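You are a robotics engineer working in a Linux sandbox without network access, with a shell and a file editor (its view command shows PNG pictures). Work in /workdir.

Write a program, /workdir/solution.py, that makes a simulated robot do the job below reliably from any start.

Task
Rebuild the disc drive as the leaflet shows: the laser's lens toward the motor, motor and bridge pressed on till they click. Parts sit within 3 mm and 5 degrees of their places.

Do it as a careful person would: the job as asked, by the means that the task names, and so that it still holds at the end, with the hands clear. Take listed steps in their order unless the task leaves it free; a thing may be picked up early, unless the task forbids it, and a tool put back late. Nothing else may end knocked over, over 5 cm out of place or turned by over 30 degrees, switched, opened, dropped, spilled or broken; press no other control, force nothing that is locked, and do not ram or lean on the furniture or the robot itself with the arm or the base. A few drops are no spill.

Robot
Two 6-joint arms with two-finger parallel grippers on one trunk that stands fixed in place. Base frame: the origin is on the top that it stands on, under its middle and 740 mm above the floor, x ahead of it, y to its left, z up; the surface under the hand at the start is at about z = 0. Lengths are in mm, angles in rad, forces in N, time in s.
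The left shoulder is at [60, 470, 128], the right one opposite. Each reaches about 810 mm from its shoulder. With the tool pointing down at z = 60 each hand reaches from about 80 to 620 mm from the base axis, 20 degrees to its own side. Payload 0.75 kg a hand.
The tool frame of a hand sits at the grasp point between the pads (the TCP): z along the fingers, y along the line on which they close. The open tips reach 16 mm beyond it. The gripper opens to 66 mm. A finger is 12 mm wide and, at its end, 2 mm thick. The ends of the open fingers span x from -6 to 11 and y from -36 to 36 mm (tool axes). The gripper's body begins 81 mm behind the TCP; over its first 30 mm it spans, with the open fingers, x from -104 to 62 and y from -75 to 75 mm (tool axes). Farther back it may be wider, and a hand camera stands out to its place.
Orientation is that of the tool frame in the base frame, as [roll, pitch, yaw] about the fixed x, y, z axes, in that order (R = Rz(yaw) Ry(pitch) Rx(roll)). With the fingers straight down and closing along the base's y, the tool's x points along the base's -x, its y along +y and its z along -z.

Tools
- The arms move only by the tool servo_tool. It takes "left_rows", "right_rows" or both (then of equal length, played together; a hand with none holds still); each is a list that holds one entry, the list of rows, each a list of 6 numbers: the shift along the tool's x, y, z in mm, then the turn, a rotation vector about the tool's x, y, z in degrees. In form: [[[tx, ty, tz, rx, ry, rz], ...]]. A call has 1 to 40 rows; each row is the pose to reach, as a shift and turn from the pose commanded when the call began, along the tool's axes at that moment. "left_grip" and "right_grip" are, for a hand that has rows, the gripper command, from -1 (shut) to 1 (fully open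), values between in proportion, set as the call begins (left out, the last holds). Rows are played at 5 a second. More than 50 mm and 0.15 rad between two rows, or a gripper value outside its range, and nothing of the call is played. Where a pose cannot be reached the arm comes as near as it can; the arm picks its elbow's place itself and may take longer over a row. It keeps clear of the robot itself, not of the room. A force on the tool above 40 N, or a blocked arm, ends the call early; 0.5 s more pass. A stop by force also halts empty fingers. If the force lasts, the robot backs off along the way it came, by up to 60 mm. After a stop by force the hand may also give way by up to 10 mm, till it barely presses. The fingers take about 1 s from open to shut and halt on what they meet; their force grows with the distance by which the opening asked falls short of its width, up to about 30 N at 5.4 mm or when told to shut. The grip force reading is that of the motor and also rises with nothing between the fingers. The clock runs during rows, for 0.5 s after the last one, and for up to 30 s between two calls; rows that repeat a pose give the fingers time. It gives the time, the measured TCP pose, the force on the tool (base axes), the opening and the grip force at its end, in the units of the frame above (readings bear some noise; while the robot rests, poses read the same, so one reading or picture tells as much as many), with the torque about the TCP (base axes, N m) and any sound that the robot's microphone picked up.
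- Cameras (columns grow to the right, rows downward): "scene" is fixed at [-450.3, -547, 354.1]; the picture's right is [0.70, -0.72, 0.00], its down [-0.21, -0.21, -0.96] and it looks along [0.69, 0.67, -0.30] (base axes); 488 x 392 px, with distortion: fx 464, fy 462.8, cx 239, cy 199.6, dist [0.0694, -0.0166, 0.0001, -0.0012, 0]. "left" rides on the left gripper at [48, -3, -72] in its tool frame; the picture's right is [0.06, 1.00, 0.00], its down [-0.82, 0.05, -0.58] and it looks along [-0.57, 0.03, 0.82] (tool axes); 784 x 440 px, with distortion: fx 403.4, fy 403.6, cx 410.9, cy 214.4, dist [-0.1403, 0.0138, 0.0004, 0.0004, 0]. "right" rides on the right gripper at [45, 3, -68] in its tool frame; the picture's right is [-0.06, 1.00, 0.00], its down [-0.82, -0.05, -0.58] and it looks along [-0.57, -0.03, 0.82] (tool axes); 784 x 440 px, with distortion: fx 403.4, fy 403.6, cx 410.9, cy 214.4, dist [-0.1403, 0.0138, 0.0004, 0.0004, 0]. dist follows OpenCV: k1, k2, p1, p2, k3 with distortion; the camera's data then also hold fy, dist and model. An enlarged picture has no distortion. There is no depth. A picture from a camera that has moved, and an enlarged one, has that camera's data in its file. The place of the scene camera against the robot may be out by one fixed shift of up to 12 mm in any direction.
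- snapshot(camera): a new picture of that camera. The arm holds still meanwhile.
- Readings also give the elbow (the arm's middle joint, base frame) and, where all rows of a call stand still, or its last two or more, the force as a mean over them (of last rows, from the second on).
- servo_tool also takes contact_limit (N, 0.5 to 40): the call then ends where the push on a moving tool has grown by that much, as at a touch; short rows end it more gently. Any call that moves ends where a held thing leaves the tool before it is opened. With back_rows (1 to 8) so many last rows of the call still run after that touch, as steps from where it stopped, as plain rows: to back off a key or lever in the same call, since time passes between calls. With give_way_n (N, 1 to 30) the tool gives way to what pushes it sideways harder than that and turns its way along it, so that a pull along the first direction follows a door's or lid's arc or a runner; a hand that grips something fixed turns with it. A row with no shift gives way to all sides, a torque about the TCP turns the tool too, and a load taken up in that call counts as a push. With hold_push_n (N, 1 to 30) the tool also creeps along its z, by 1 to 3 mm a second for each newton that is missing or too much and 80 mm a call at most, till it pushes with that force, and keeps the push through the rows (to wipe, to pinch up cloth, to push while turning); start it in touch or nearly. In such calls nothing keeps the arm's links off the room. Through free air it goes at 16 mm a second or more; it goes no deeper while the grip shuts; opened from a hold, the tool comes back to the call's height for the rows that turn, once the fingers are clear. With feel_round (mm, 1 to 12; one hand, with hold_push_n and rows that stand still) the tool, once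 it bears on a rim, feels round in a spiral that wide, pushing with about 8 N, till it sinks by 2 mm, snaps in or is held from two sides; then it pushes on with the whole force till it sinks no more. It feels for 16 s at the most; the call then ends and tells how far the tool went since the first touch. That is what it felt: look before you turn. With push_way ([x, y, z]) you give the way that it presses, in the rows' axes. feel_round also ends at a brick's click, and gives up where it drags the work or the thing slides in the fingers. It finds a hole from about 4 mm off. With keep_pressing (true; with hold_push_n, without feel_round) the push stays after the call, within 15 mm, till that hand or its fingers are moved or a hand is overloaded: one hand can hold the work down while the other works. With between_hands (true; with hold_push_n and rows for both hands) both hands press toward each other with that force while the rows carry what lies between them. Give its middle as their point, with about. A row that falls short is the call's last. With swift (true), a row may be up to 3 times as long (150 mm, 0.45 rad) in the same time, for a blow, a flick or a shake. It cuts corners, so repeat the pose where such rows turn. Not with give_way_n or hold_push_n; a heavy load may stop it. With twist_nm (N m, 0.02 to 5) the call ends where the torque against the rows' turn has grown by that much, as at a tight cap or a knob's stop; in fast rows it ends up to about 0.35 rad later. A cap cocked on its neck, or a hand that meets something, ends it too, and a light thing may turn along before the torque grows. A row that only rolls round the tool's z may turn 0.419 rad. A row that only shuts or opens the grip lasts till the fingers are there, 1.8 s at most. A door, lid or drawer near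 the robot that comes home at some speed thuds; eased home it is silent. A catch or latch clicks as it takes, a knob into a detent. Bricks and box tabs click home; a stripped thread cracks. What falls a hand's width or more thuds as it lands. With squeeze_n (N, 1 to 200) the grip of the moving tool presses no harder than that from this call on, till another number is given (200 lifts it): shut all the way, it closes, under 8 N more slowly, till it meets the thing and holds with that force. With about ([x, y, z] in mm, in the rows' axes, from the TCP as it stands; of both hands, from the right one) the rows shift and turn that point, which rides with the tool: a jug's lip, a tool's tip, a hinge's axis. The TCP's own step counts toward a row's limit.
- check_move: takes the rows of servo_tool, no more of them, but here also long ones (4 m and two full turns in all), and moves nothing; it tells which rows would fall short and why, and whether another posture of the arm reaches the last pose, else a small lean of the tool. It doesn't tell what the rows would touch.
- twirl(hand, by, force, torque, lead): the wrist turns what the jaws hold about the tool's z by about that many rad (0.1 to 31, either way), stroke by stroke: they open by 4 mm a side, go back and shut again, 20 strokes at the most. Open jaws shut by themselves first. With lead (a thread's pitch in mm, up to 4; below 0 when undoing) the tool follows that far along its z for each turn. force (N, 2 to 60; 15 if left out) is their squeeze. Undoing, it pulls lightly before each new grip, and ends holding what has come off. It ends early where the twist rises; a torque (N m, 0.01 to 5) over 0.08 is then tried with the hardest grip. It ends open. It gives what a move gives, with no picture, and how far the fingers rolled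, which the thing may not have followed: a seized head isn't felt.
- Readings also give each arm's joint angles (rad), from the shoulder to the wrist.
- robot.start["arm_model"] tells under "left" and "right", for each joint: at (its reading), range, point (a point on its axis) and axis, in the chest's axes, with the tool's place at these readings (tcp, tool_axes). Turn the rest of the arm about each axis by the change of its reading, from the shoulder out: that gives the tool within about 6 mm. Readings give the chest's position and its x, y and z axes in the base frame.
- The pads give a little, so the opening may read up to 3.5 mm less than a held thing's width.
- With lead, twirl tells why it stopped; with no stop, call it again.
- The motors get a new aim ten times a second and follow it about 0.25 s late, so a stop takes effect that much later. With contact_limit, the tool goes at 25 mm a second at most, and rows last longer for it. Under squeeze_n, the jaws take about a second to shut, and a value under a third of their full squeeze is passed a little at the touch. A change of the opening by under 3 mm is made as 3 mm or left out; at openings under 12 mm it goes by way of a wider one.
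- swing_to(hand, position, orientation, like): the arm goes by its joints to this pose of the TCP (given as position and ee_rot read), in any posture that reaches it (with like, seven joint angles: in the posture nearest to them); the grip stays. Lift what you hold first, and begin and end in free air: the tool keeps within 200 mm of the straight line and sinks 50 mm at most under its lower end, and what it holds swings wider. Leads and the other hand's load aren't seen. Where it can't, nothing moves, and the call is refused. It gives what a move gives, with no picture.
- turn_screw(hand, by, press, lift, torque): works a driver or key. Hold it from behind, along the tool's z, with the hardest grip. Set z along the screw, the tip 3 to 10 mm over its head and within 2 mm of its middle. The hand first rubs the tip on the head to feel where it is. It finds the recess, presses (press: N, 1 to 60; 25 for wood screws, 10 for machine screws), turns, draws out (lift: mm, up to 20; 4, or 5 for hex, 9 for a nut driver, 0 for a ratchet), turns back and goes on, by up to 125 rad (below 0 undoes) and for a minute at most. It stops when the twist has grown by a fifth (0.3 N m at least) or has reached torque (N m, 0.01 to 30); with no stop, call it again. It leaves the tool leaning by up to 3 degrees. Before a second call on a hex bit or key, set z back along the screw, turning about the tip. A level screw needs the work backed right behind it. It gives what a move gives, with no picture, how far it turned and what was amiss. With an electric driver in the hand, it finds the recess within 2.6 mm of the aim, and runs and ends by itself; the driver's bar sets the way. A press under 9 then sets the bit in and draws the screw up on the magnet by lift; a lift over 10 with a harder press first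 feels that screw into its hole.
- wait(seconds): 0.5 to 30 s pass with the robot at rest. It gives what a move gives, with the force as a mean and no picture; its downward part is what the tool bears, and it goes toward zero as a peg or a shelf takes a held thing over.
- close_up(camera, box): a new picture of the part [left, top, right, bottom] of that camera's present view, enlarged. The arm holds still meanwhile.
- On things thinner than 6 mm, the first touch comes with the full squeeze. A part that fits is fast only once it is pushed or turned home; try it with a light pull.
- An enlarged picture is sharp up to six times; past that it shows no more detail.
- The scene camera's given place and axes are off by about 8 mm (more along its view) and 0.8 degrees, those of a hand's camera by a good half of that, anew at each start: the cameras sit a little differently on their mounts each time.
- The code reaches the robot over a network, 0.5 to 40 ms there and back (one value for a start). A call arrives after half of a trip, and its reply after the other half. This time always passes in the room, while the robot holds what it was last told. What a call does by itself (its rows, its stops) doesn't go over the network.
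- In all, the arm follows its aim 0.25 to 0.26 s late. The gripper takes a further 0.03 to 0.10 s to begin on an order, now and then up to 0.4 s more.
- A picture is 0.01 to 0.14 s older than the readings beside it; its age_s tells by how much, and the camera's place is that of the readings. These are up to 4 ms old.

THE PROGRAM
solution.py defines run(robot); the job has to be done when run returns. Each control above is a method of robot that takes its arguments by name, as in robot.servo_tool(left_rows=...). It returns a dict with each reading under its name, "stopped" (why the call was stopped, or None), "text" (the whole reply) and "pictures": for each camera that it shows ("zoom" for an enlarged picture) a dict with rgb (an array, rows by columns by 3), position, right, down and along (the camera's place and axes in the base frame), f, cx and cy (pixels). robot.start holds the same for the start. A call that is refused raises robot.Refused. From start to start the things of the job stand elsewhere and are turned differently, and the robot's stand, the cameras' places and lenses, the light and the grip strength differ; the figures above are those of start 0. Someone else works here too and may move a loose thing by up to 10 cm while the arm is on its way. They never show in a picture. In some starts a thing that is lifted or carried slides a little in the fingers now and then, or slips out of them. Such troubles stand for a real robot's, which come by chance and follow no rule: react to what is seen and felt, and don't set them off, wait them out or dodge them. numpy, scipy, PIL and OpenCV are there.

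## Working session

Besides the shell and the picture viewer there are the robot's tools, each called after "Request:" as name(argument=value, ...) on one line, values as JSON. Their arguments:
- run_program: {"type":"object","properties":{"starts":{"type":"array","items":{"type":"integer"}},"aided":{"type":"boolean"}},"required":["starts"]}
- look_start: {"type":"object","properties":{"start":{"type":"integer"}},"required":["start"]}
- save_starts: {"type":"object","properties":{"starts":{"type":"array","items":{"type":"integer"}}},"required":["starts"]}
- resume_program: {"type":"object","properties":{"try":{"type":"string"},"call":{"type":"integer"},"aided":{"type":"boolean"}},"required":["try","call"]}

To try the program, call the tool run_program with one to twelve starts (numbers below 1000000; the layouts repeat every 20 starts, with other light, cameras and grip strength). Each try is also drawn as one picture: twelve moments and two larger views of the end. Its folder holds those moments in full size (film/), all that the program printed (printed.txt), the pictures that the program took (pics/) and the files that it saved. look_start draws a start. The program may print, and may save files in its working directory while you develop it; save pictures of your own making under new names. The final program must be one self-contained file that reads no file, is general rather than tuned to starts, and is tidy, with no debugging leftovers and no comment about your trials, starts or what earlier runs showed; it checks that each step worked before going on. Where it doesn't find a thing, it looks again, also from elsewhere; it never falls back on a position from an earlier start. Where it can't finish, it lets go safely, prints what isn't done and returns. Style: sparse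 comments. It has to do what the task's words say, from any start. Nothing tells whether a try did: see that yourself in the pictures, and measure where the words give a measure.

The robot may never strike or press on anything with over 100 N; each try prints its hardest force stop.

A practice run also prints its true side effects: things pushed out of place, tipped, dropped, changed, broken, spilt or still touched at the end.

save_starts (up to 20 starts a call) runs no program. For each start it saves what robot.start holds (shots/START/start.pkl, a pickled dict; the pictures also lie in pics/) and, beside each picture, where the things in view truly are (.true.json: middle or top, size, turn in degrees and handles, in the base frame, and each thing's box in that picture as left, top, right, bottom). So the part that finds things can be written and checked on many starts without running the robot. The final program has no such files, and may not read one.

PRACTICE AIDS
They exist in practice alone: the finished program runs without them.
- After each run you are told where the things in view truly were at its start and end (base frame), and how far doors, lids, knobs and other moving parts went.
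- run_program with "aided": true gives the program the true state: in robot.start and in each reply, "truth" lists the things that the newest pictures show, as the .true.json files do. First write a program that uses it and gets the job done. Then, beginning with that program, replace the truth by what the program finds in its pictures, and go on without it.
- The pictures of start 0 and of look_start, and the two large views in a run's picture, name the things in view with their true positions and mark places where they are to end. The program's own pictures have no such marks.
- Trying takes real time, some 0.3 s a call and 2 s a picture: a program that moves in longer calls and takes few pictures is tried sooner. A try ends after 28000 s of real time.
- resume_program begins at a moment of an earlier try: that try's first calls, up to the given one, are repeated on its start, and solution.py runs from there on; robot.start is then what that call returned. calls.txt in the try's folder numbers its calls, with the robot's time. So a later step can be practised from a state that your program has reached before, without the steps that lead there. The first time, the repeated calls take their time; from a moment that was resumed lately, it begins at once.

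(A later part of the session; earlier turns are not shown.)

View /workdir/view/b.png

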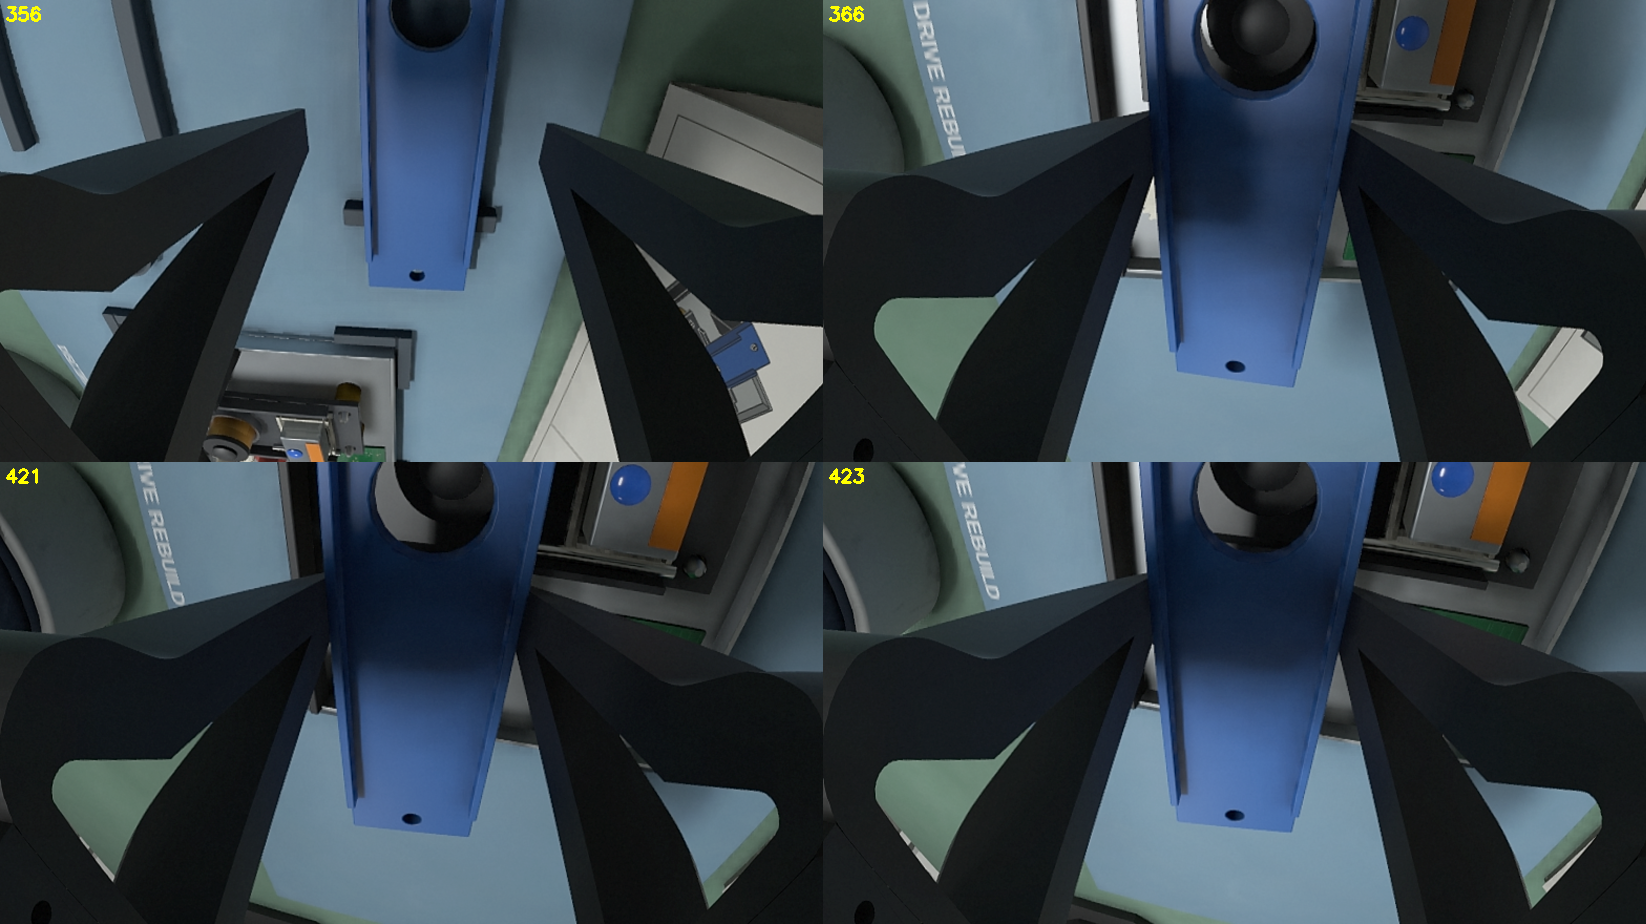

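```bash
cd /workdir && ls && wc -l src/* && cat b.sh && cat src/c_arm.py src/d_hand.py
```

```text
b.sh
dev
pics
runs
shots
solution.py
src
start0
view
  413 src/a_vision.py
  106 src/b_parts.py
  180 src/c_arm.py
  213 src/d_hand.py
  190 src/e_world.py
  248 src/f_plan.py
  374 src/g_job.py
 1724 total
#!/bin/sh
cd /workdir && python3 dev/build.py $1 src/a_vision.py src/b_parts.py src/c_arm.py src/d_hand.py src/e_world.py src/f_plan.py src/g_job.py
from a_vision import *

# ---------------------------------------------------------------- arms

UPPER_ARM, FOREARM, HAND = np.array([59.5, 0.0, 300.0]), 300.0, 199.7
LOWEST = np.array([-3.0, -1.7, 0.55, -2.0, 0.25, -2.98])
HIGHEST = np.array([3.0, 1.16, 2.95, 2.0, 2.14, 2.98])
SCATTER = np.array([1.2, 2.0, 3.0, 2.0, 2.5, 3.0]) * 1e-3


def about_y(a):
    c, s = np.cos(a), np.sin(a)
    return np.array([[c, 0, s], [0, 1, 0], [-s, 0, c]])


def about_z(a):
    c, s = np.cos(a), np.sin(a)
    return np.array([[c, -s, 0], [s, c, 0], [0, 0, 1]])


def downward(yaw, lean=0.0):
    """Fingers down, the camera looking toward yaw, the tips leaning that way (degrees)."""
    return spin(yaw) @ about_y(-np.radians(lean)) @ np.diag([-1.0, 1.0, -1.0])


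def levers(q):
    """The loads on the shoulder and the elbow, about 1 at full stretch."""
    outer = np.sin(q[1] + q[2])
    return (UPPER_ARM @ [np.cos(q[1]), 0, np.sin(q[1])] + FOREARM * outer) / 500, outer


class Arm:
    """One arm, in the coordinates of its own readings. Its commands lead each joint by that joint's friction."""

    def __init__(self, robot, side):
        self.robot, self.side = robot, side
        self.shoulder = np.array([60.0, 470.0 if side == "left" else -470.0, 128.0])
        self.take(robot.start)
        self.command = self.forward(self.q - [0, 0.010, 0.004, 0, 0, 0])
        self.way = np.zeros(6)
        self.band = np.zeros((6, 2))
        self.band_doubt = np.array([np.diag([4e-3, h]) ** 2 for h in (7e-4, 2.5e-3, 1.5e-3, 7e-4, 7e-4, 7e-4)])
        self.sounds = ""

    def links(self, q):
        """The elbow, the wrist and the tool's pose."""
        R = about_z(q[0]) @ about_y(q[1])
        elbow = self.shoulder + R @ UPPER_ARM
        R = R @ about_y(q[2])
        wrist = elbow + FOREARM * R[:, 2]
        R = R @ about_z(q[3]) @ about_y(q[4]) @ about_z(q[5])
        return elbow, wrist, pose(R, wrist + HAND * R[:, 2])

    def forward(self, q):
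        return self.links(q)[2]

    def joints(self, T):
        w = T[:3, 3] - HAND * T[:3, 2] - self.shoulder
        upper, d = np.linalg.norm(UPPER_ARM), np.linalg.norm(w)
        bend = np.arccos(np.clip((d * d - upper ** 2 - FOREARM ** 2) / (2 * upper * FOREARM), -1, 1))
        skew = np.arctan2(UPPER_ARM[0], UPPER_ARM[2])
        rise = np.arctan2(np.hypot(w[0], w[1]), w[2]) - np.arctan2(FOREARM * np.sin(bend), upper + FOREARM * np.cos(bend))
        waist = np.arctan2(w[1], w[0])
        R = (about_z(waist) @ about_y(rise + bend)).T @ T[:3, :3]
        return np.array([waist, rise - skew, bend + skew, np.arctan2(R[1, 2], R[0, 2]),
                         np.arccos(np.clip(R[2, 2], -1, 1)), np.arctan2(R[2, 1], -R[2, 0])])

    def lead(self, q):
        """How far the command has to be ahead of each joint: sag, and friction that grows with the load."""
        inner, outer = levers(q)
        middle = np.array([0, -20 * inner, -9 * outer, 0, 0, 0]) * 1e-3 + self.band[:, 0]
        half = np.array([2.3, 13.5 * inner, 6.5 * outer, 1.5, 2.2, 1.5]) * 1e-3 + self.band[:, 1]
        return middle + self.way * np.maximum(half, 0)

    def take(self, reply):
        self.read = pose(Rotation.from_euler("xyz", reply[self.side + "_ee_rot"]).as_matrix(), reply[self.side + "_position"])
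        self.q = self.joints(self.read)
        self.opening = reply[self.side + "_opening"]
        self.grip_force = reply[self.side + "_grasp_force"]
        self.force = np.array(reply[self.side + "_ft_force"])
        self.stopped = reply.get("stopped")

    def _rows(self, aims):
        back = inv(self.command)
        rows = [np.r_[(back @ T)[:3, 3], np.degrees(rotvec(back @ T))].round(4).tolist() for T in aims]
        return {self.side + "_rows": [rows]}

    def allows(self, path):
        """Whether the arm stays clear of the robot itself along these joint places."""
        aims = self._subdivided([self.forward(q) for q in path])
        return "short" not in self.robot.check_move(**self._rows(aims[::-1 - len(aims) // 40][::-1]))["text"]

    def play(self, aims, **options):
        """Sends commanded poses as they are; True if nothing stopped it."""
        reply = self.robot.servo_tool(**self._rows(aims), **options)
        self.take(reply)
        self.command = self.read if self.stopped else aims[-1]
        if not self.stopped and "out of reach" in reply["text"]:
            self.stopped, self.command = "out of reach", self.forward(self.q + self.lead(self.q))
        self.sounds += "".join(line for line in reply["text"].lower().splitlines() if "click" in line or "sound" in line)
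        return not self.stopped

    def follow(self, path, learn=True, **options):
        """Goes through these joint places."""
        aims, q, turned_joints = [], self.q, np.zeros(6, bool)
        for goal in path:
            going = np.abs(goal - q) > 2.5e-4
            self.way = np.where(going, np.sign(goal - q), self.way)
            q, turned_joints = np.where(going, goal, q), turned_joints | going
            aims.append(self.forward(q + self.lead(q)))
        aims = self._subdivided(aims)
        before = self.q
        for k in range(0, len(aims), 40):
            if not self.play(aims[k:k + 40], **options):
                return False
        if learn:
            self._learn(np.linalg.norm(q - before), q - self.q, turned_joints)
        return True

    def _subdivided(self, aims):
        rows, last = [], self.command
        for T in aims:
            x = gap(T, last)
            n = 1 + int(max(np.linalg.norm(x[:3]) / 48, np.linalg.norm(x[3:]) / 0.145))
            rows += [moved(last, x * k / n) for k in range(1, n + 1)]
            last = T
        return rows

    def _learn(self, travel, miss, turned_joints):
        """A small Kalman filter per joint for the middle and the half width of its dead band."""
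        for j in range(6):
            self.band_doubt[j] += np.diag([(0.008 * travel) ** 2 + 9e-4 ** 2, (0.001 * travel) ** 2 + 1e-4 ** 2])
            if turned_joints[j]:
                h = np.array([1.0, self.way[j]])
                gain = self.band_doubt[j] @ h / (h @ self.band_doubt[j] @ h + SCATTER[j] ** 2)
                self.band[j] += gain * np.clip(miss[j], -0.015, 0.015)
                self.band_doubt[j] -= np.outer(gain, h @ self.band_doubt[j])

    def route(self, stops, pace, start=None):
        """Joint places through the stops, swinging round the shoulder and eased in and out; pace is in mm a row, for each leg."""
        knots = [self.read if start is None else start] + list(stops)
        Q = np.array([self.joints(T) for T in knots])
        P = np.array([T[:3, 3] for T in knots]) - self.shoulder
        polar = np.c_[np.hypot(P[:, 0], P[:, 1]), np.unwrap(np.arctan2(P[:, 1], P[:, 0])), P[:, 2]]
        rows = np.maximum(np.linalg.norm(np.diff(P, axis=0), axis=1) / pace, np.abs(np.diff(Q, axis=0)).max(1) / 0.12)
        marks = np.r_[0, np.cumsum(rows + 1e-6)]
        path, done = [], 0.0
        while done < marks[-1]:
            done = min(marks[-1], done + min(1.0, 0.35 + done, 0.15 + 0.5 * (marks[-1] - done)))
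            R = self.forward([np.interp(done, marks, column) for column in Q.T])[:3, :3]
            r, a, z = (np.interp(done, marks, column) for column in polar.T)
            path.append(self.joints(pose(R, self.shoulder + [r * np.cos(a), r * np.sin(a), z])))
        return path + path[-1:]

    def glide(self, stops, pace=35.0, **options):
        return self.follow(self.route(stops, pace), **options)

    def land(self, T, within=0.7, tries=3):
        """Comes to rest at T with every joint turning as it does on the way down, so that the way on down is true."""
        q = self.joints(T)
        run = q - self.joints(raised(T, 9))
        run = np.where(run > -1e-3, 1, -1) * np.maximum(np.abs(run), 0.006)
        for _ in range(tries):
            far = int(np.linalg.norm(gap(self.forward(q - run), self.read)[:3]) / 14)
            start = [self.q + (q - run - self.q) * (k + 1) / (far + 1) for k in range(far)]
            if not self.follow(start + [q - k * run for k in (1, 1, 0.66, 0.33, 0, 0)]):
                return False
            miss = gap(T, self.read)
            if np.hypot(*miss[:2]) < within and abs(miss[2]) < 1.6:
                break
        return True

    def carry_on(self, shift, pace, **options):
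        """Shifts the command, which keeps its lead."""
        n = 1 + int(np.linalg.norm(shift[:3]) / pace)
        return self.play([moved(self.command, shift * min(k / n, 1)) for k in range(1, n + 2)], **options)

    def grip(self, opening, rows=6, **options):
        """Sets the fingers (mm; 0 shuts them) while the arm holds still."""
        return self.play([self.command] * rows, **{self.side + "_grip": float(np.clip(opening / 33 - 1, -1, 1))}, **options)
from b_parts import *
from c_arm import *

# ---------------------------------------------------------------- hands and their cameras

TIP = np.array([2.8, 0.0, 16.0])
MODEL_NOISE = np.linalg.inv(belief(0.6, 0.2))


class Trouble(Exception):
    """A step that did not work."""


def note(*words):  #dev
    print(len(globals().get("LOG", ())) - 1, *words)  #dev


def finger_edges(opening):
    lines = []
    for s in SIDES:
        inner, outer, far, near_root, far_root = [(x, s * (opening / 2 + y), z) for x, y, z in (
            (7.64, 0.09, 16), (7.64, 1.65, 16), (-2.06, -0.13, 15.5), (13.66, 14.66, -14), (-20.14, 4.94, -34))]
        lines += [(outer, near_root), (inner, far), (far, far_root), (inner, outer)]
    return Shape(lines=lines, step=1.0)


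def hand_solids(opening, stroke=0.0):
    """A finger over its closing stroke, its root, the camera and the body, as half spaces n . (x, |y|, z) <= d."""
    def box(x0, x1, y0, y1, z0, z1):
        return [(-1, 0, 0, -x0), (1, 0, 0, x1), (0, -1, 0, -y0), (0, 1, 0, y1), (0, 0, -1, -z0), (0, 0, 1, z1)]
    w = opening / 2
    finger = [(0, 0, 1, 16), (0, 0, -1, 81), (0, -1, -0.1, stroke - w - 1.5), (0, 1, 0.434, w + 8.6), (1, 0, 0.2, 10.9), (-1, 0, 0.365, 7.9)]
    planes = np.array([finger, box(-35, 24.5, w + 3.5, w + 25, -81, -42.5), box(25, 80, -27, 27, -100, -56),
                       box(-104, 62, -75, 75, -150, -81)], float)
    return planes / np.linalg.norm(planes[..., :3], axis=-1, keepdims=True)


class View:
    """A picture with the camera's and the tool's pose in the bench frame."""

    def __init__(self, picture, camera, tool):
        self.picture, self.camera, self.tool = picture, camera, tool
        self.back = inv(camera)
        self.anchored, self.height_doubt = False, 3.0

    def shows(self, P, margin=3):
        return self.picture.shows(apply(self.back, P).reshape(-1, 3), margin)

    def occluders(self, things):
        return [(thing.kind.shape, self.back @ thing.T, 0.6) for thing in things]


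class Hand(Arm):
    """An arm in the bench frame. What it sees of the bench calibrates its joints; its fingers calibrate its camera."""

    def __init__(self, robot, side):
        super().__init__(robot, side)
        first = Picture(robot.start["pictures"][side])
        self.given_mount = self.mount = inv(self.read) @ first.given
        self.finger_fits = []
        u, v = np.meshgrid(np.arange(1.5, first.width, 4), np.arange(1.5, first.height, 4))
        self.rays = first.rays(np.dstack([u, v])).reshape(*u.shape, 3)
        self.cast, self.open_picture = first.cast, first
        first.covered = self._cover(first)
        # The bench's pose, the joints' offsets, the tool's offset, and the give of shoulder and elbow.
        self.expected = np.r_[275.0, np.zeros(19)]
        self.spread = np.r_[90, 90, 4, np.radians([0.3, 0.3, 2] + [2.2] * 6), [1.5] * 3, np.radians([0.5] * 3 + [0.8] * 2)]
        self.x, self.covariance = self.expected.copy(), np.diag(self.spread ** 2)
        self.sightings = []
        self.anchor, self.residual = np.eye(4), np.zeros(6)
        self.other, self.barred = None, []

    def offsets(self, q, x):
        return x[6:12] + np.r_[0, x[18:] * levers(q), 0, 0, 0]

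    def model(self, q, x):
        return inv(moved(np.eye(4), x[:6])) @ self.forward(q + self.offsets(q, x)) @ moved(np.eye(4), x[12:18]) @ self.mount

    def local(self, camera):
        """What the last sighting showed beyond the model; it holds only nearby."""
        return self.residual * np.exp(-np.sum((gap(camera, self.anchor) * [1, 1, 1, 150, 150, 150]) ** 2) / 150 ** 2)

    def camera(self):
        C = self.model(self.q, self.x)
        return moved(C, self.local(C))

    def tool(self):
        return self.camera() @ inv(self.mount)

    def from_base(self):
        return inv(moved(np.eye(4), self.x[:6]))

    def posture(self, T):
        """The joint readings at which the tool is at T, or None if it can't get there."""
        C = T @ self.mount
        C = moved(C, -self.local(C))
        wanted = moved(np.eye(4), self.x[:6]) @ C @ inv(moved(np.eye(4), self.x[12:18]) @ self.mount)
        true = self.joints(wanted)
        q = true - self.offsets(true - self.offsets(true, self.x), self.x)
        return q if true[2] > 0.3 and (q > LOWEST).all() and (q < HIGHEST).all() else None

    def reading(self, T):
        q = self.posture(T)
        if q is None:
            raise Trouble("a pose is out of reach")
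        return self.forward(q)

    def bar(self, T):
        """Keeps later plans away from a pose that could not be reached."""
        self.barred += [q for q in [self.posture(T)] if q is not None]

    def doubt(self):
        """The covariance of the camera's pose."""
        C = self.model(self.q, self.x)
        J = jacobian(lambda x: gap(self.model(self.q, x), C), self.x)
        return 2 * J @ self.covariance @ J.T + MODEL_NOISE

    def viewpoint(self, target, R, distance, above=16.0):
        """The tool pose with orientation R that shows the target so many degrees above the picture's middle."""
        ray = np.array([0, -np.sin(np.radians(above)), np.cos(np.radians(above))])
        return pose(R, target - R @ apply(self.mount, ray * distance))

    def look(self, things=(), holding=None):
        """Takes a picture; things may hide the bench, and so may the held (kind, pose in the tool frame)."""
        picture = Picture(self.robot.snapshot(camera=self.side)["pictures"][self.side])
        self.read = picture.given @ inv(self.given_mount)
        self.q = self.joints(self.read)
        if len(self.finger_fits) < 3 and self.opening > 60:
            self._find_fingers(picture)
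        picture.covered = self._cover(picture)
        picture.balance(self.cast)
        self.cast = picture.cast
        others = [(thing.kind.shape, inv(self.camera()) @ thing.T, 1.0) for thing in things]
        if holding:
            others.append((holding[0].shape, inv(self.mount) @ holding[1], 1.5))
        anchored = self._find_bench(picture, others)
        view = View(picture, self.camera(), self.tool())
        view.anchored, view.height_doubt = anchored, min(np.sqrt(self.doubt()[2, 2]), 4.0)
        return view

    def _find_fingers(self, picture):
        edges, guess, prior = finger_edges(self.opening), inv(self.given_mount), belief(6, 0.3)
        starts = [inv(self.mount)] if self.finger_fits else [
            locate(picture, edges, moved(guess, np.r_[0, 0, d, 0, 0, 0]), prior, 50, tries=2).T for d in (-12, -6, 0, 6, 12)]
        fit = max((refine(picture, edges, T, guess, prior, scales=(10, 6, 4, 2.5, 1.8)) for T in starts), key=lambda f: f.score)
        note("fingers", self.side, round(fit.score, 2), inv(fit.T)[:3, 3].round(2))  #dev
        if fit.score > 0.72:
            self.finger_fits.append((fit.score, gap(inv(fit.T), self.given_mount)))
            scores, shifts = zip(*self.finger_fits)
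            self.mount = moved(self.given_mount, np.average(shifts, 0, np.array(scores) ** 12))

    def _cover(self, picture):
        covered = np.zeros(self.rays.shape[:2], bool)
        for s in SIDES:
            eye, d = self.mount[:3, 3] * [1, s, 1], self.rays @ self.mount[:3, :3].T * [1, s, 1]
            for planes in hand_solids(self.opening)[:2]:
                rate = d @ planes[:, :3].T
                t = (planes[:, 3] - planes[:, :3] @ eye) / rate
                covered |= np.where(rate < 0, t, 0).max(-1) < np.where(rate > 0, t, np.inf).min(-1)
        covered = cv2.resize(np.uint8(covered), (picture.width, picture.height), interpolation=cv2.INTER_NEAREST)
        return cv2.dilate(covered, np.ones((9, 9))) > 0

    def _find_bench(self, picture, others):
        guess = inv(self.camera())
        A = jacobian(lambda x: gap(inv(moved(inv(guess), x)), guess), np.zeros(6))
        doubt = A @ self.doubt() @ A.T
        prior = np.linalg.inv(doubt)
        shift = np.sqrt(np.trace(doubt[:2, :2]))
        pixels = shift * picture.f / max(guess[2, 3], 150)
        if pixels > 22 and picture.shows(apply(guess, CHASSIS.cloud)).mean() < 0.3:
            return False
        if pixels > 22:
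            fit = self._search_chassis(picture, guess, min(2.5 * shift, 170))
            if fit.score > 0.45:
                fit = refine(picture, BENCH, fit.T, guess, prior / 4, others, (3, 1.8))
        elif pixels > 2:
            fit = locate(picture, BENCH, guess, prior, min(3 * pixels, 45), others, tries=2)
        else:
            fit = refine(picture, BENCH, guess, guess, prior, others)
        note("bench", self.side, round(pixels, 1), round(fit.score, 2), fit.count, gap(inv(fit.T), inv(guess))[:3].round(1))  #dev
        if fit.score < 0.45 or fit.count < 60:
            return False
        A = jacobian(lambda x: gap(inv(moved(inv(fit.T), x)), fit.T), np.zeros(6))
        H = A.T @ fit.information @ A
        self.sightings.append((self.q, inv(fit.T), H @ np.linalg.inv(np.eye(6) + MODEL_NOISE @ H)))
        self._calibrate()
        self.anchor = self.model(self.q, self.x)
        self.residual = gap(inv(fit.T), self.anchor)
        return True

    def _search_chassis(self, picture, guess, reach):
        starts = [guess]
        for reach in (reach, 12):
            middle = starts[0]
            poses = [middle @ pose(spin(a)) for a in (-9, -4.5, 0, 4.5, 9)]
            poses = [moved(T, np.r_[T[:3, 3] * k, 0, 0, 0]) for T in poses for k in (0, -0.07, 0.07)]
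            starts = [T for _, T in match(picture, CHASSIS, poses, reach)[:3]]
        fits = [locate(picture, CHASSIS, T, belief(20, 5), 14, tries=1) for T in starts]
        return max((refine(picture, CHASSIS, f.T, f.T, belief(20, 5), scales=(8, 5, 3, 1.8)) for f in fits), key=lambda f: f.score)

    def _calibrate(self):
        for _ in range(4 if len(self.sightings) < 5 else 1):
            H = np.diag(self.spread ** -2.0)
            g = H @ (self.x - self.expected)
            for q, seen, W in self.sightings[:6] + self.sightings[6:][-30:]:
                miss = gap(self.model(q, self.x), seen)
                J = jacobian(lambda x: gap(self.model(q, x), seen), self.x)
                if len(self.sightings) > 4:
                    W = W / (1 + miss @ W @ miss / 40)
                H += J.T @ W @ J
                g += J.T @ W @ miss
            self.covariance = np.linalg.inv(H)
            self.x = self.x - self.covariance @ g
```

```bash
cd /workdir && cat src/a_vision.py
```

```text
import numpy as np
import cv2
from scipy.spatial.transform import Rotation

UP = np.array([0.0, 0.0, 1.0])


# ---------------------------------------------------------------- poses

def pose(R=None, p=(0, 0, 0)):
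    T = np.eye(4)
    if R is not None:
        T[:3, :3] = R
    T[:3, 3] = p
    return T


def inv(T):
    return pose(T[:3, :3].T, -T[:3, :3].T @ T[:3, 3])


def rot(vector):
    return cv2.Rodrigues(np.asarray(vector, float))[0]


def rotvec(R):
    v = np.array([R[2, 1] - R[1, 2], R[0, 2] - R[2, 0], R[1, 0] - R[0, 1]]) / 2
    sine = np.sqrt(v @ v)
    return v * np.arctan2(sine, (R[0, 0] + R[1, 1] + R[2, 2] - 1) / 2) / (sine + 1e-15)


def spin(degrees):
    return rot(UP * np.radians(degrees))


def apply(T, P):
    return np.asarray(P, float) @ T[:3, :3].T + T[:3, 3]


def unit(v):
    return v / (np.linalg.norm(v, axis=-1, keepdims=True) + 1e-12)


def moved(T, x):
    """T shifted by x[:3] and turned by x[3:] about its own origin, in the outer axes."""
    return pose(rot(x[3:]) @ T[:3, :3], T[:3, 3] + x[:3])


def raised(T, dz):
    return pose(T[:3, :3], T[:3, 3] + dz * UP)


def tilt(T):
    return np.degrees(np.arccos(np.clip(T[2, 2], -1, 1)))


def gap(A, B):
    """The x for which moved(B, x) is A."""
    return np.r_[A[:3, 3] - B[:3, 3], rotvec(A[:3, :3] @ B[:3, :3].T)]


def jacobian(f, x, h=1e-4):
    y = f(x)
    return np.array([(f(x + h * e) - y) / h for e in np.eye(len(x))]).T


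# ---------------------------------------------------------------- colours

BOARD, TABLE, WHITE, GREY, DARK, YELLOW, BRASS, ORANGE, RED, BLUE, GREEN = range(11)

# Mean and spread of log(R/G), log(B/G) and of the log brightness against the board's.
HUES = np.array([
    [-0.21, 0.13, -0.10, 0.06, 0.06, 0.45], [-0.22, -0.15, -0.55, 0.06, 0.07, 0.45],
    [0.01, -0.04, 0.20, 0.06, 0.08, 0.28], [-0.01, 0.00, -0.50, 0.06, 0.07, 0.30],
    [-0.02, 0.00, -1.45, 0.08, 0.09, 0.45], [0.19, -1.25, -0.10, 0.09, 0.35, 0.45],
    [0.17, -0.55, -0.85, 0.12, 0.22, 0.45], [0.65, -1.10, 0.10, 0.18, 0.38, 0.40],
    [0.95, -0.08, -0.30, 0.30, 0.14, 0.50], [-0.55, 0.52, -0.10, 0.20, 0.14, 0.50],
    [-0.85, -0.45, -0.60, 0.22, 0.12, 0.50]], np.float32)

# What a paint may also look like in shade or glare.
LOOKS = np.eye(len(HUES), dtype=np.float32)
LOOKS[WHITE, GREY] = 0.6
LOOKS[GREY, [WHITE, DARK]] = 0.7, 0.8
LOOKS[DARK, GREY] = 0.6
LOOKS[YELLOW, BRASS] = 0.5
LOOKS[BRASS, [YELLOW, ORANGE, DARK]] = 0.6, 0.5, 0.4


def chroma(rgb):
    v = np.log(rgb.astype(np.float32) + 6)
    return np.stack([v[..., 0] - v[..., 1], v[..., 2] - v[..., 1], v.max(-1)], -1)


# ---------------------------------------------------------------- shapes

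class Shape:
    """Solids, and the edges that they show.

    solids: boxes (x0, x1, y0, y1, z0, z1, paint) and upright cylinders (x, y, radius, z0, z1, paint);
    blanks: solids whose edges are not used; rings: level circles (x, y, radius, z); lines: pairs of points.
    """

    def __init__(self, solids=(), blanks=(), rings=(), lines=(), step=2.0):
        boxes, rounds = ([s for s in list(solids) + list(blanks) if len(s) == n] for n in (7, 6))
        self.boxes = np.array(boxes, float).reshape(-1, 7)[:, :6]
        self.rounds = np.array(rounds, float).reshape(-1, 6)[:, :5]
        self.paint = np.array([s[-1] for s in boxes + rounds], int)
        self.drums = [s[:5] for s in solids if len(s) == 6]
        self.step = step
        self.parts = []
        axes = np.eye(3)
        for ends in [np.reshape(s[:6], (3, 2)).astype(float) for s in solids if len(s) == 7]:
            for k in range(3):
                i, j = (k + 1) % 3, (k + 2) % 3
                for a in (0, 1):
                    for b in (0, 1):
                        p = axes[i] * ends[i, a] + axes[j] * ends[j, b]
                        self._line(p + axes[k] * ends[k, 0], p + axes[k] * ends[k, 1],
                                   axes[i] * (2 * a - 1), axes[j] * (2 * b - 1))
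        for x, y, r, z0, z1 in self.drums:
            self._circle(x, y, r, z1, UP, True)
            self._circle(x, y, r, z0, -UP, True)
        for x, y, r, z in rings:
            self._circle(x, y, r, z, UP if z > 0 else -UP, False)
        for a, b in lines:
            self._line(np.array(a, float), np.array(b, float), UP, -UP)
        self.points, self.tangents, self.face_a, self.face_b = [np.vstack(c) for c in zip(*self.parts)]
        cloud = [self.points]
        for x, y, r, z0, z1 in self.rounds:
            t = np.linspace(0, 2 * np.pi, int(2 * r) + 6, endpoint=False)
            cloud += [np.c_[x + r * np.cos(t), y + r * np.sin(t), z + 0 * t] for z in np.linspace(z0, z1, int((z1 - z0) / 4) + 2)]
            cloud += [np.c_[x + k * np.cos(t), y + k * np.sin(t), z1 + 0 * t] for k in np.arange(r - 3, 6, -3)]
        self.cloud = np.vstack(cloud)
        self.centre = (self.cloud.min(0) + self.cloud.max(0)) / 2
        self.radius = np.linalg.norm(self.cloud - self.centre, axis=1).max()

    def _spread(self, length, least=1):
        n = max(least, int(length / self.step + 0.37))
        return ((np.arange(n) + 0.5) / n)[:, None]

    def _line(self, a, b, face_a, face_b):
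        length = np.linalg.norm(b - a)
        if length > 1.3 * self.step:
            P = a + self._spread(length) * (b - a)
            self.parts.append([P] + [np.tile(v, (len(P), 1)) for v in (unit(b - a), face_a, face_b)])

    def _circle(self, x, y, r, z, face, solid):
        t = 2 * np.pi * self._spread(2 * np.pi * r, 8)
        out = np.hstack([np.cos(t), np.sin(t), 0 * t])
        flat = np.tile(face, (len(t), 1))
        self.parts.append([[x, y, z] + r * out, np.cross(UP, out), flat, out if solid else flat])

    def edges(self, eye):
        """Edge points, their directions, and which of them face the eye."""
        P, D = [self.points], [self.tangents]
        to_eye = unit(eye - self.points)
        facing = [np.maximum((to_eye * self.face_a).sum(1), (to_eye * self.face_b).sum(1)) > 0.03]
        for x, y, r, z0, z1 in self.drums:
            d = eye[:2] - [x, y]
            half = np.arccos(min(1.0, r / (np.hypot(*d) + 1e-9)))
            z = z0 + self._spread(z1 - z0) * (z1 - z0)
            steep = np.hypot(*d) > r + 0.15 * abs(eye[2] - z1) and z1 - z0 > self.step
            for a in np.arctan2(d[1], d[0]) + np.array([-half, half]):
                P.append([x + r * np.cos(a), y + r * np.sin(a), 0] + z * UP)
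                D.append(np.tile(UP, (len(z), 1)))
                facing.append(np.full(len(z), steep))
        return np.vstack(P), np.vstack(D), np.concatenate(facing)

    def _entries(self, P, d, grow=0.0):
        """For each ray P + t d and each solid, grown by so much, the first t >= 0 inside it, or infinity."""
        P, d = P.reshape(-1, 1, 3), d.reshape(-1, 1, 3)
        d = np.where(np.abs(d) < 1e-6, 1e-6, d)
        a = (self.boxes[:, 0::2] - grow - P) / d
        b = (self.boxes[:, 1::2] + grow - P) / d
        near, far = np.minimum(a, b).max(2), np.maximum(a, b).min(2)
        o = P[..., :2] - self.rounds[:, :2]
        a, b = (d[..., :2] ** 2).sum(2), (o * d[..., :2]).sum(2)
        half = np.sqrt(np.maximum(b * b - a * ((o * o).sum(2) - (self.rounds[:, 2] + grow) ** 2), 0))
        u = (self.rounds[:, 3] - grow - P[..., 2]) / d[..., 2]
        v = (self.rounds[:, 4] + grow - P[..., 2]) / d[..., 2]
        near = np.maximum(np.hstack([near, np.maximum((-b - half) / a, np.minimum(u, v))]), 0)
        far = np.hstack([far, np.minimum((-b + half) / a, np.maximum(u, v))])
        return np.where(near < far, near, np.inf)

    def hides(self, P, eye, grow=-0.08):
        return (self._entries(P, eye - P, grow) < 1).any(1)

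    def cast(self, P, d):
        """The paint that each ray meets first (or -1), and how far along."""
        t = self._entries(P, d)
        return np.where(np.isfinite(t).any(1), self.paint[t.argmin(1)], -1), t.min(1)


# ---------------------------------------------------------------- pictures

class Picture:
    def __init__(self, data):
        self.rgb = np.ascontiguousarray(data["rgb"])
        self.height, self.width = self.rgb.shape[:2]
        self.f = float(data["f"])
        self.K = np.array([[self.f, 0, data["cx"]], [0, data.get("fy", self.f), data["cy"]], [0, 0, 1]])
        self.dist = np.array(data.get("dist", np.zeros(5)), float)
        axes = np.array([data["right"], data["down"], data["along"]], float).T
        self.given = pose(Rotation.from_matrix(axes).as_matrix(), data["position"])
        self.covered = np.zeros((self.height, self.width), bool)
        self.tone = cv2.GaussianBlur(np.sqrt(self.rgb.astype(np.float32) + 20) * 20, (0, 0), 0.7)
        self._slopes = None
        self.cast = np.float32([0, 0, 5.2])

    def project(self, P):
        z = np.maximum(P[..., 2], 1.0)
        x, y = P[..., 0] / z, P[..., 1] / z
        k1, k2, p1, p2 = self.dist[:4]
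        r2 = x * x + y * y
        g = 1 + k1 * np.minimum(r2, 2.5) + k2 * np.minimum(r2, 2.5) ** 2
        u = x * g + 2 * p1 * x * y + p2 * (r2 + 2 * x * x)
        v = y * g + p1 * (r2 + 2 * y * y) + 2 * p2 * x * y
        return np.stack([u * self.K[0, 0] + self.K[0, 2], v * self.K[1, 1] + self.K[1, 2]], -1)

    def rays(self, uv):
        uv = np.asarray(uv, float).reshape(-1, 1, 2)
        xy = cv2.undistortPointsIter(uv, self.K, self.dist, None, None, (cv2.TERM_CRITERIA_COUNT, 12, 0))[:, 0]
        return np.c_[xy, np.ones(len(xy))]

    def shows(self, P, margin=3):
        """Which points (camera frame) lie in the picture and not behind the fingers."""
        uv = self.project(P)
        ok = (P[:, 2] > 20) & (uv > margin).all(1) & (uv < [self.width - 1 - margin, self.height - 1 - margin]).all(1)
        u, v = np.round(uv[ok]).astype(int).T
        ok[ok] = ~self.covered[v, u]
        return ok

    def sample(self, image, uv):
        uv = uv.astype(np.float32)
        return cv2.remap(image, uv[..., 0], uv[..., 1], cv2.INTER_LINEAR, borderMode=cv2.BORDER_REPLICATE)

    def balance(self, cast):
        """Takes the colour cast and the exposure from the board and the table."""
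        F = chroma(cv2.blur(self.rgb, (3, 3))[::5, ::5][~self.covered[::5, ::5]])
        self.cast = cast
        for width in (0.11, 0.06):
            offsets = [F - HUES[k, :3] - [0, 0, 0.1] for k in (BOARD, TABLE)]
            near = np.vstack([o[(np.hypot(*(o - self.cast)[:, :2].T) < width) & (o[:, 2] > 4.3)] for o in offsets])
            if len(near) > 300:
                self.cast = np.median(near, axis=0).astype(np.float32)

    def paints(self, P):
        """How well the picture shows each paint at a grid of points (camera frame)."""
        F = chroma(self.sample(self.rgb, self.project(P))) - self.cast
        p = (1 + (((F[..., None, :] - HUES[:, :3]) / HUES[:, 3:]) ** 2).sum(-1) / 6) ** -4.5
        p /= p.sum(-1, keepdims=True)
        return p @ LOOKS.T * self.shows(P.reshape(-1, 3), 1).reshape(*P.shape[:2], 1)

    def slopes(self):
        """The colour structure tensor (xx, xy, yy)."""
        if self._slopes is None:
            soft = cv2.GaussianBlur(self.tone, (0, 0), 0.6)
            gx, gy = (cv2.Sobel(soft, cv2.CV_32F, *d) / 8 for d in ((1, 0), (0, 1)))
            self._slopes = np.dstack([(gx * gx).sum(2), (gx * gy).sum(2), (gy * gy).sum(2)])
        return self._slopes


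class Outline:
    """The edges of a shape that a picture should show, with the shape at T in the camera frame."""

    def __init__(self, picture, shape, T, others=()):
        self.picture = picture
        eye = inv(T)[:3, 3]
        P, D, ok = shape.edges(eye)
        C = apply(T, P)
        ok &= picture.shows(C)
        ok &= np.abs((D * unit(eye - P)).sum(1)) < 0.97
        ok[ok] = ~shape.hides(P[ok], eye)
        for other, at, grow in others:
            back = inv(at)
            ok[ok] = ~other.hides(apply(back, C[ok]), back[:3, 3], grow)
        self.index = np.flatnonzero(ok)
        self.P, self.D = P[ok], D[ok]

    def drawn(self, T):
        """Pixel places and unit normals."""
        uv = self.picture.project(apply(T, self.P))
        along = unit(self.picture.project(apply(T, self.P + 0.1 * self.D)) - uv)
        return uv, along[:, ::-1] * [-1, 1]

    def seek(self, T, reach, keep=4):
        """Finds the strongest image edges within reach (pixels) across each edge point."""
        pic = self.picture
        uv, normal = self.drawn(T)
        along = normal[:, ::-1] * [-1, 1]
        s = np.arange(-reach - 1.5, reach + 1.6, 0.5)
        line = uv[:, None] + s[None, :, None] * normal[:, None]
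        tone = sum(pic.sample(pic.tone, line + k * along[:, None]) for k in (-1.6, 0, 1.6)) / 3
        g = np.linalg.norm(tone[:, 3:] - tone[:, :-3], axis=2) / 1.5
        s = (s[3:] + s[:-3]) / 2
        a, b, c = g[:, :-2], g[:, 1:-1], g[:, 2:]
        strength = np.where((b > a) & (b >= c), b, 0)
        at = s[1:-1] + 0.25 * (a - c) / np.minimum(a - 2 * b + c, -1e-6)
        best = np.argsort(-strength, axis=1)[:, :keep]
        strength, at = np.take_along_axis(strength, best, 1), np.take_along_axis(at, best, 1)
        at = np.where(strength > 0, at, 0)
        self.weight = np.clip((strength - 3.0) / 7.0, 0, 1)
        found = uv[:, None] + at[..., None] * normal[:, None]
        self.found = pic.rays(found).reshape(len(uv), -1, 3)[..., :2]
        C = apply(T, self.P)
        D = self.D @ T[:3, :3].T
        flat = unit(D[:, :2] - C[:, :2] / C[:, 2:] * D[:, 2:])
        self.normal = flat[:, ::-1] * [-1, 1]

    def misfit(self, T, scale):
        """Residuals (pixels), weights and the Jacobian against moved(T, x)."""
        C = apply(T, self.P)
        xy = C[:, :2] / C[:, 2:]
        f = self.picture.f
        r = f * ((xy[:, None] - self.found) * self.normal[:, None]).sum(2)
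        w = self.weight * np.maximum(1 - (r / scale) ** 2, 0) ** 2
        pick = np.argmax(w, axis=1)[:, None]
        r, w = np.take_along_axis(r, pick, 1)[:, 0], np.take_along_axis(w, pick, 1)[:, 0]
        J = f * np.c_[self.normal, -(self.normal * xy).sum(1)] / C[:, 2:]
        return r, w, np.hstack([J, np.cross(C - T[:3, 3], J)])

    def slide(self, T, reach, count=3):
        """The best few shifts (pixels) of the whole outline, with their scores."""
        uv, n = self.drawn(T)
        uv, n = uv[::1 + len(uv) // 350], n[::1 + len(n) // 350]
        stride = 1.0 if reach < 25 else 2.0
        s = np.arange(-reach, reach + 0.1, stride)
        shifts = np.stack(np.meshgrid(s, s), -1).reshape(-1, 2)
        S = self.picture.sample(self.picture.slopes(), uv[:, None] + shifts[None])
        nx, ny = n[:, :1].astype(np.float32), n[:, 1:].astype(np.float32)
        across = S[..., 0] * nx * nx + 2 * S[..., 1] * nx * ny + S[..., 2] * ny * ny
        total = S[..., 0] + S[..., 2] + 1e-3
        score = (across / (total + 50) * (across / total) ** 3).mean(0).reshape(len(s), len(s))
        peaks = np.flatnonzero(score >= cv2.dilate(score, np.ones((3, 3), np.uint8)))
        peaks = peaks[np.argsort(-score.ravel()[peaks])[:count]]
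        return [(shifts[k], score.ravel()[k]) for k in peaks]


class Fit:
    def __init__(self, T, score, count, information):
        self.T, self.score, self.count, self.information = T, score, count, information


NO_FIT = Fit(np.eye(4), 0.0, 0, np.zeros((6, 6)))


def belief(shift, turn):
    """Information matrix for a doubt of so many mm and degrees."""
    return np.diag(1 / np.r_[np.broadcast_to(shift, 3), np.radians(np.broadcast_to(turn, 3))] ** 2)


def turned(information, R):
    both = np.kron(np.eye(2), R[:3, :3])
    return both @ information @ both.T


def match(picture, shape, poses, reach):
    """Slides each pose (camera frame) across the line of sight to where the colours fit best.
    Gives (score, pose) pairs, the best first."""
    step = min(shape.radius / 9, 4.0)
    centre = apply(poses[0], shape.centre)
    u = unit(np.cross([0, 1, 0], centre))
    v = unit(np.cross(centre, u))
    inner, extra = int(shape.radius / step + 3.5), int(np.ceil(reach / step))
    s = np.arange(-inner - extra, inner + extra + 1) * step
    grid = centre + s[None, :, None] * u + s[:, None, None] * v
    paints = np.unique(shape.paint)
    seen = np.ascontiguousarray(picture.paints(grid)[..., paints], np.float32)
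    window = grid[extra:len(s) - extra, extra:len(s) - extra]
    found = []
    for T in poses:
        shift = apply(T, shape.centre) - centre
        paint = shape.cast(inv(T)[:3, 3], (window + shift) @ T[:3, :3])[0].reshape(window.shape[:2])
        rim = (cv2.dilate(np.uint8(paint >= 0), np.ones((5, 5))) > 0) & (paint < 0)
        masks = paint[..., None] == paints
        area = masks.sum((0, 1))
        share = np.sqrt(area) / (np.sqrt(area).sum() + 1e-9)
        kernel = share * (masks / np.maximum(area, 1) - rim[..., None] / max(rim.sum(), 1))
        _, score, _, (i, j) = cv2.minMaxLoc(cv2.matchTemplate(seen, np.float32(kernel), cv2.TM_CCORR))
        found.append((score, pose(T[:3, :3], T[:3, 3] - shift + step * ((i - extra) * u + (j - extra) * v))))
    return sorted(found, key=lambda pair: -pair[0])


def refine(picture, shape, T, guess, prior, others=(), scales=(5, 3, 1.8)):
    """Pulls the shape's pose onto the picture's edges; prior is the information in the guess."""
    for scale in scales:
        outline = Outline(picture, shape, T, others)
        if len(outline.P) < 12:
            return NO_FIT
        outline.seek(T, scale + 2)
        noise = max(1.0, len(outline.P) / 150) * (scale / 3) ** 2
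        for _ in range(5):
            r, w, J = outline.misfit(T, scale)
            H = J.T @ (J * w[:, None]) / noise
            T = moved(T, -np.linalg.solve(H + prior, J.T @ (w * r) / noise + prior @ gap(T, guess)))
    r, w, J = outline.misfit(T, scales[-1])
    return Fit(T, float(w.mean()), len(w), H)


def locate(picture, shape, guess, prior, reach=12, others=(), tries=3, depths=(0,)):
    """Like refine, for a guess that may be off by reach pixels, and by these depths along the line of sight."""
    best = NO_FIT
    for depth in depths:
        start = moved(guess, np.r_[depth * unit(apply(guess, shape.centre)), 0, 0, 0])
        outline = Outline(picture, shape, start, others)
        if len(outline.P) < 12:
            continue
        scale = np.median(apply(start, outline.P)[:, 2]) / picture.f
        for shift, _ in outline.slide(start, reach, tries):
            fit = refine(picture, shape, moved(start, np.r_[shift * scale, 0, 0, 0, 0]), guess, prior, others)
            if fit.score > best.score:
                best = fit
    return best
```

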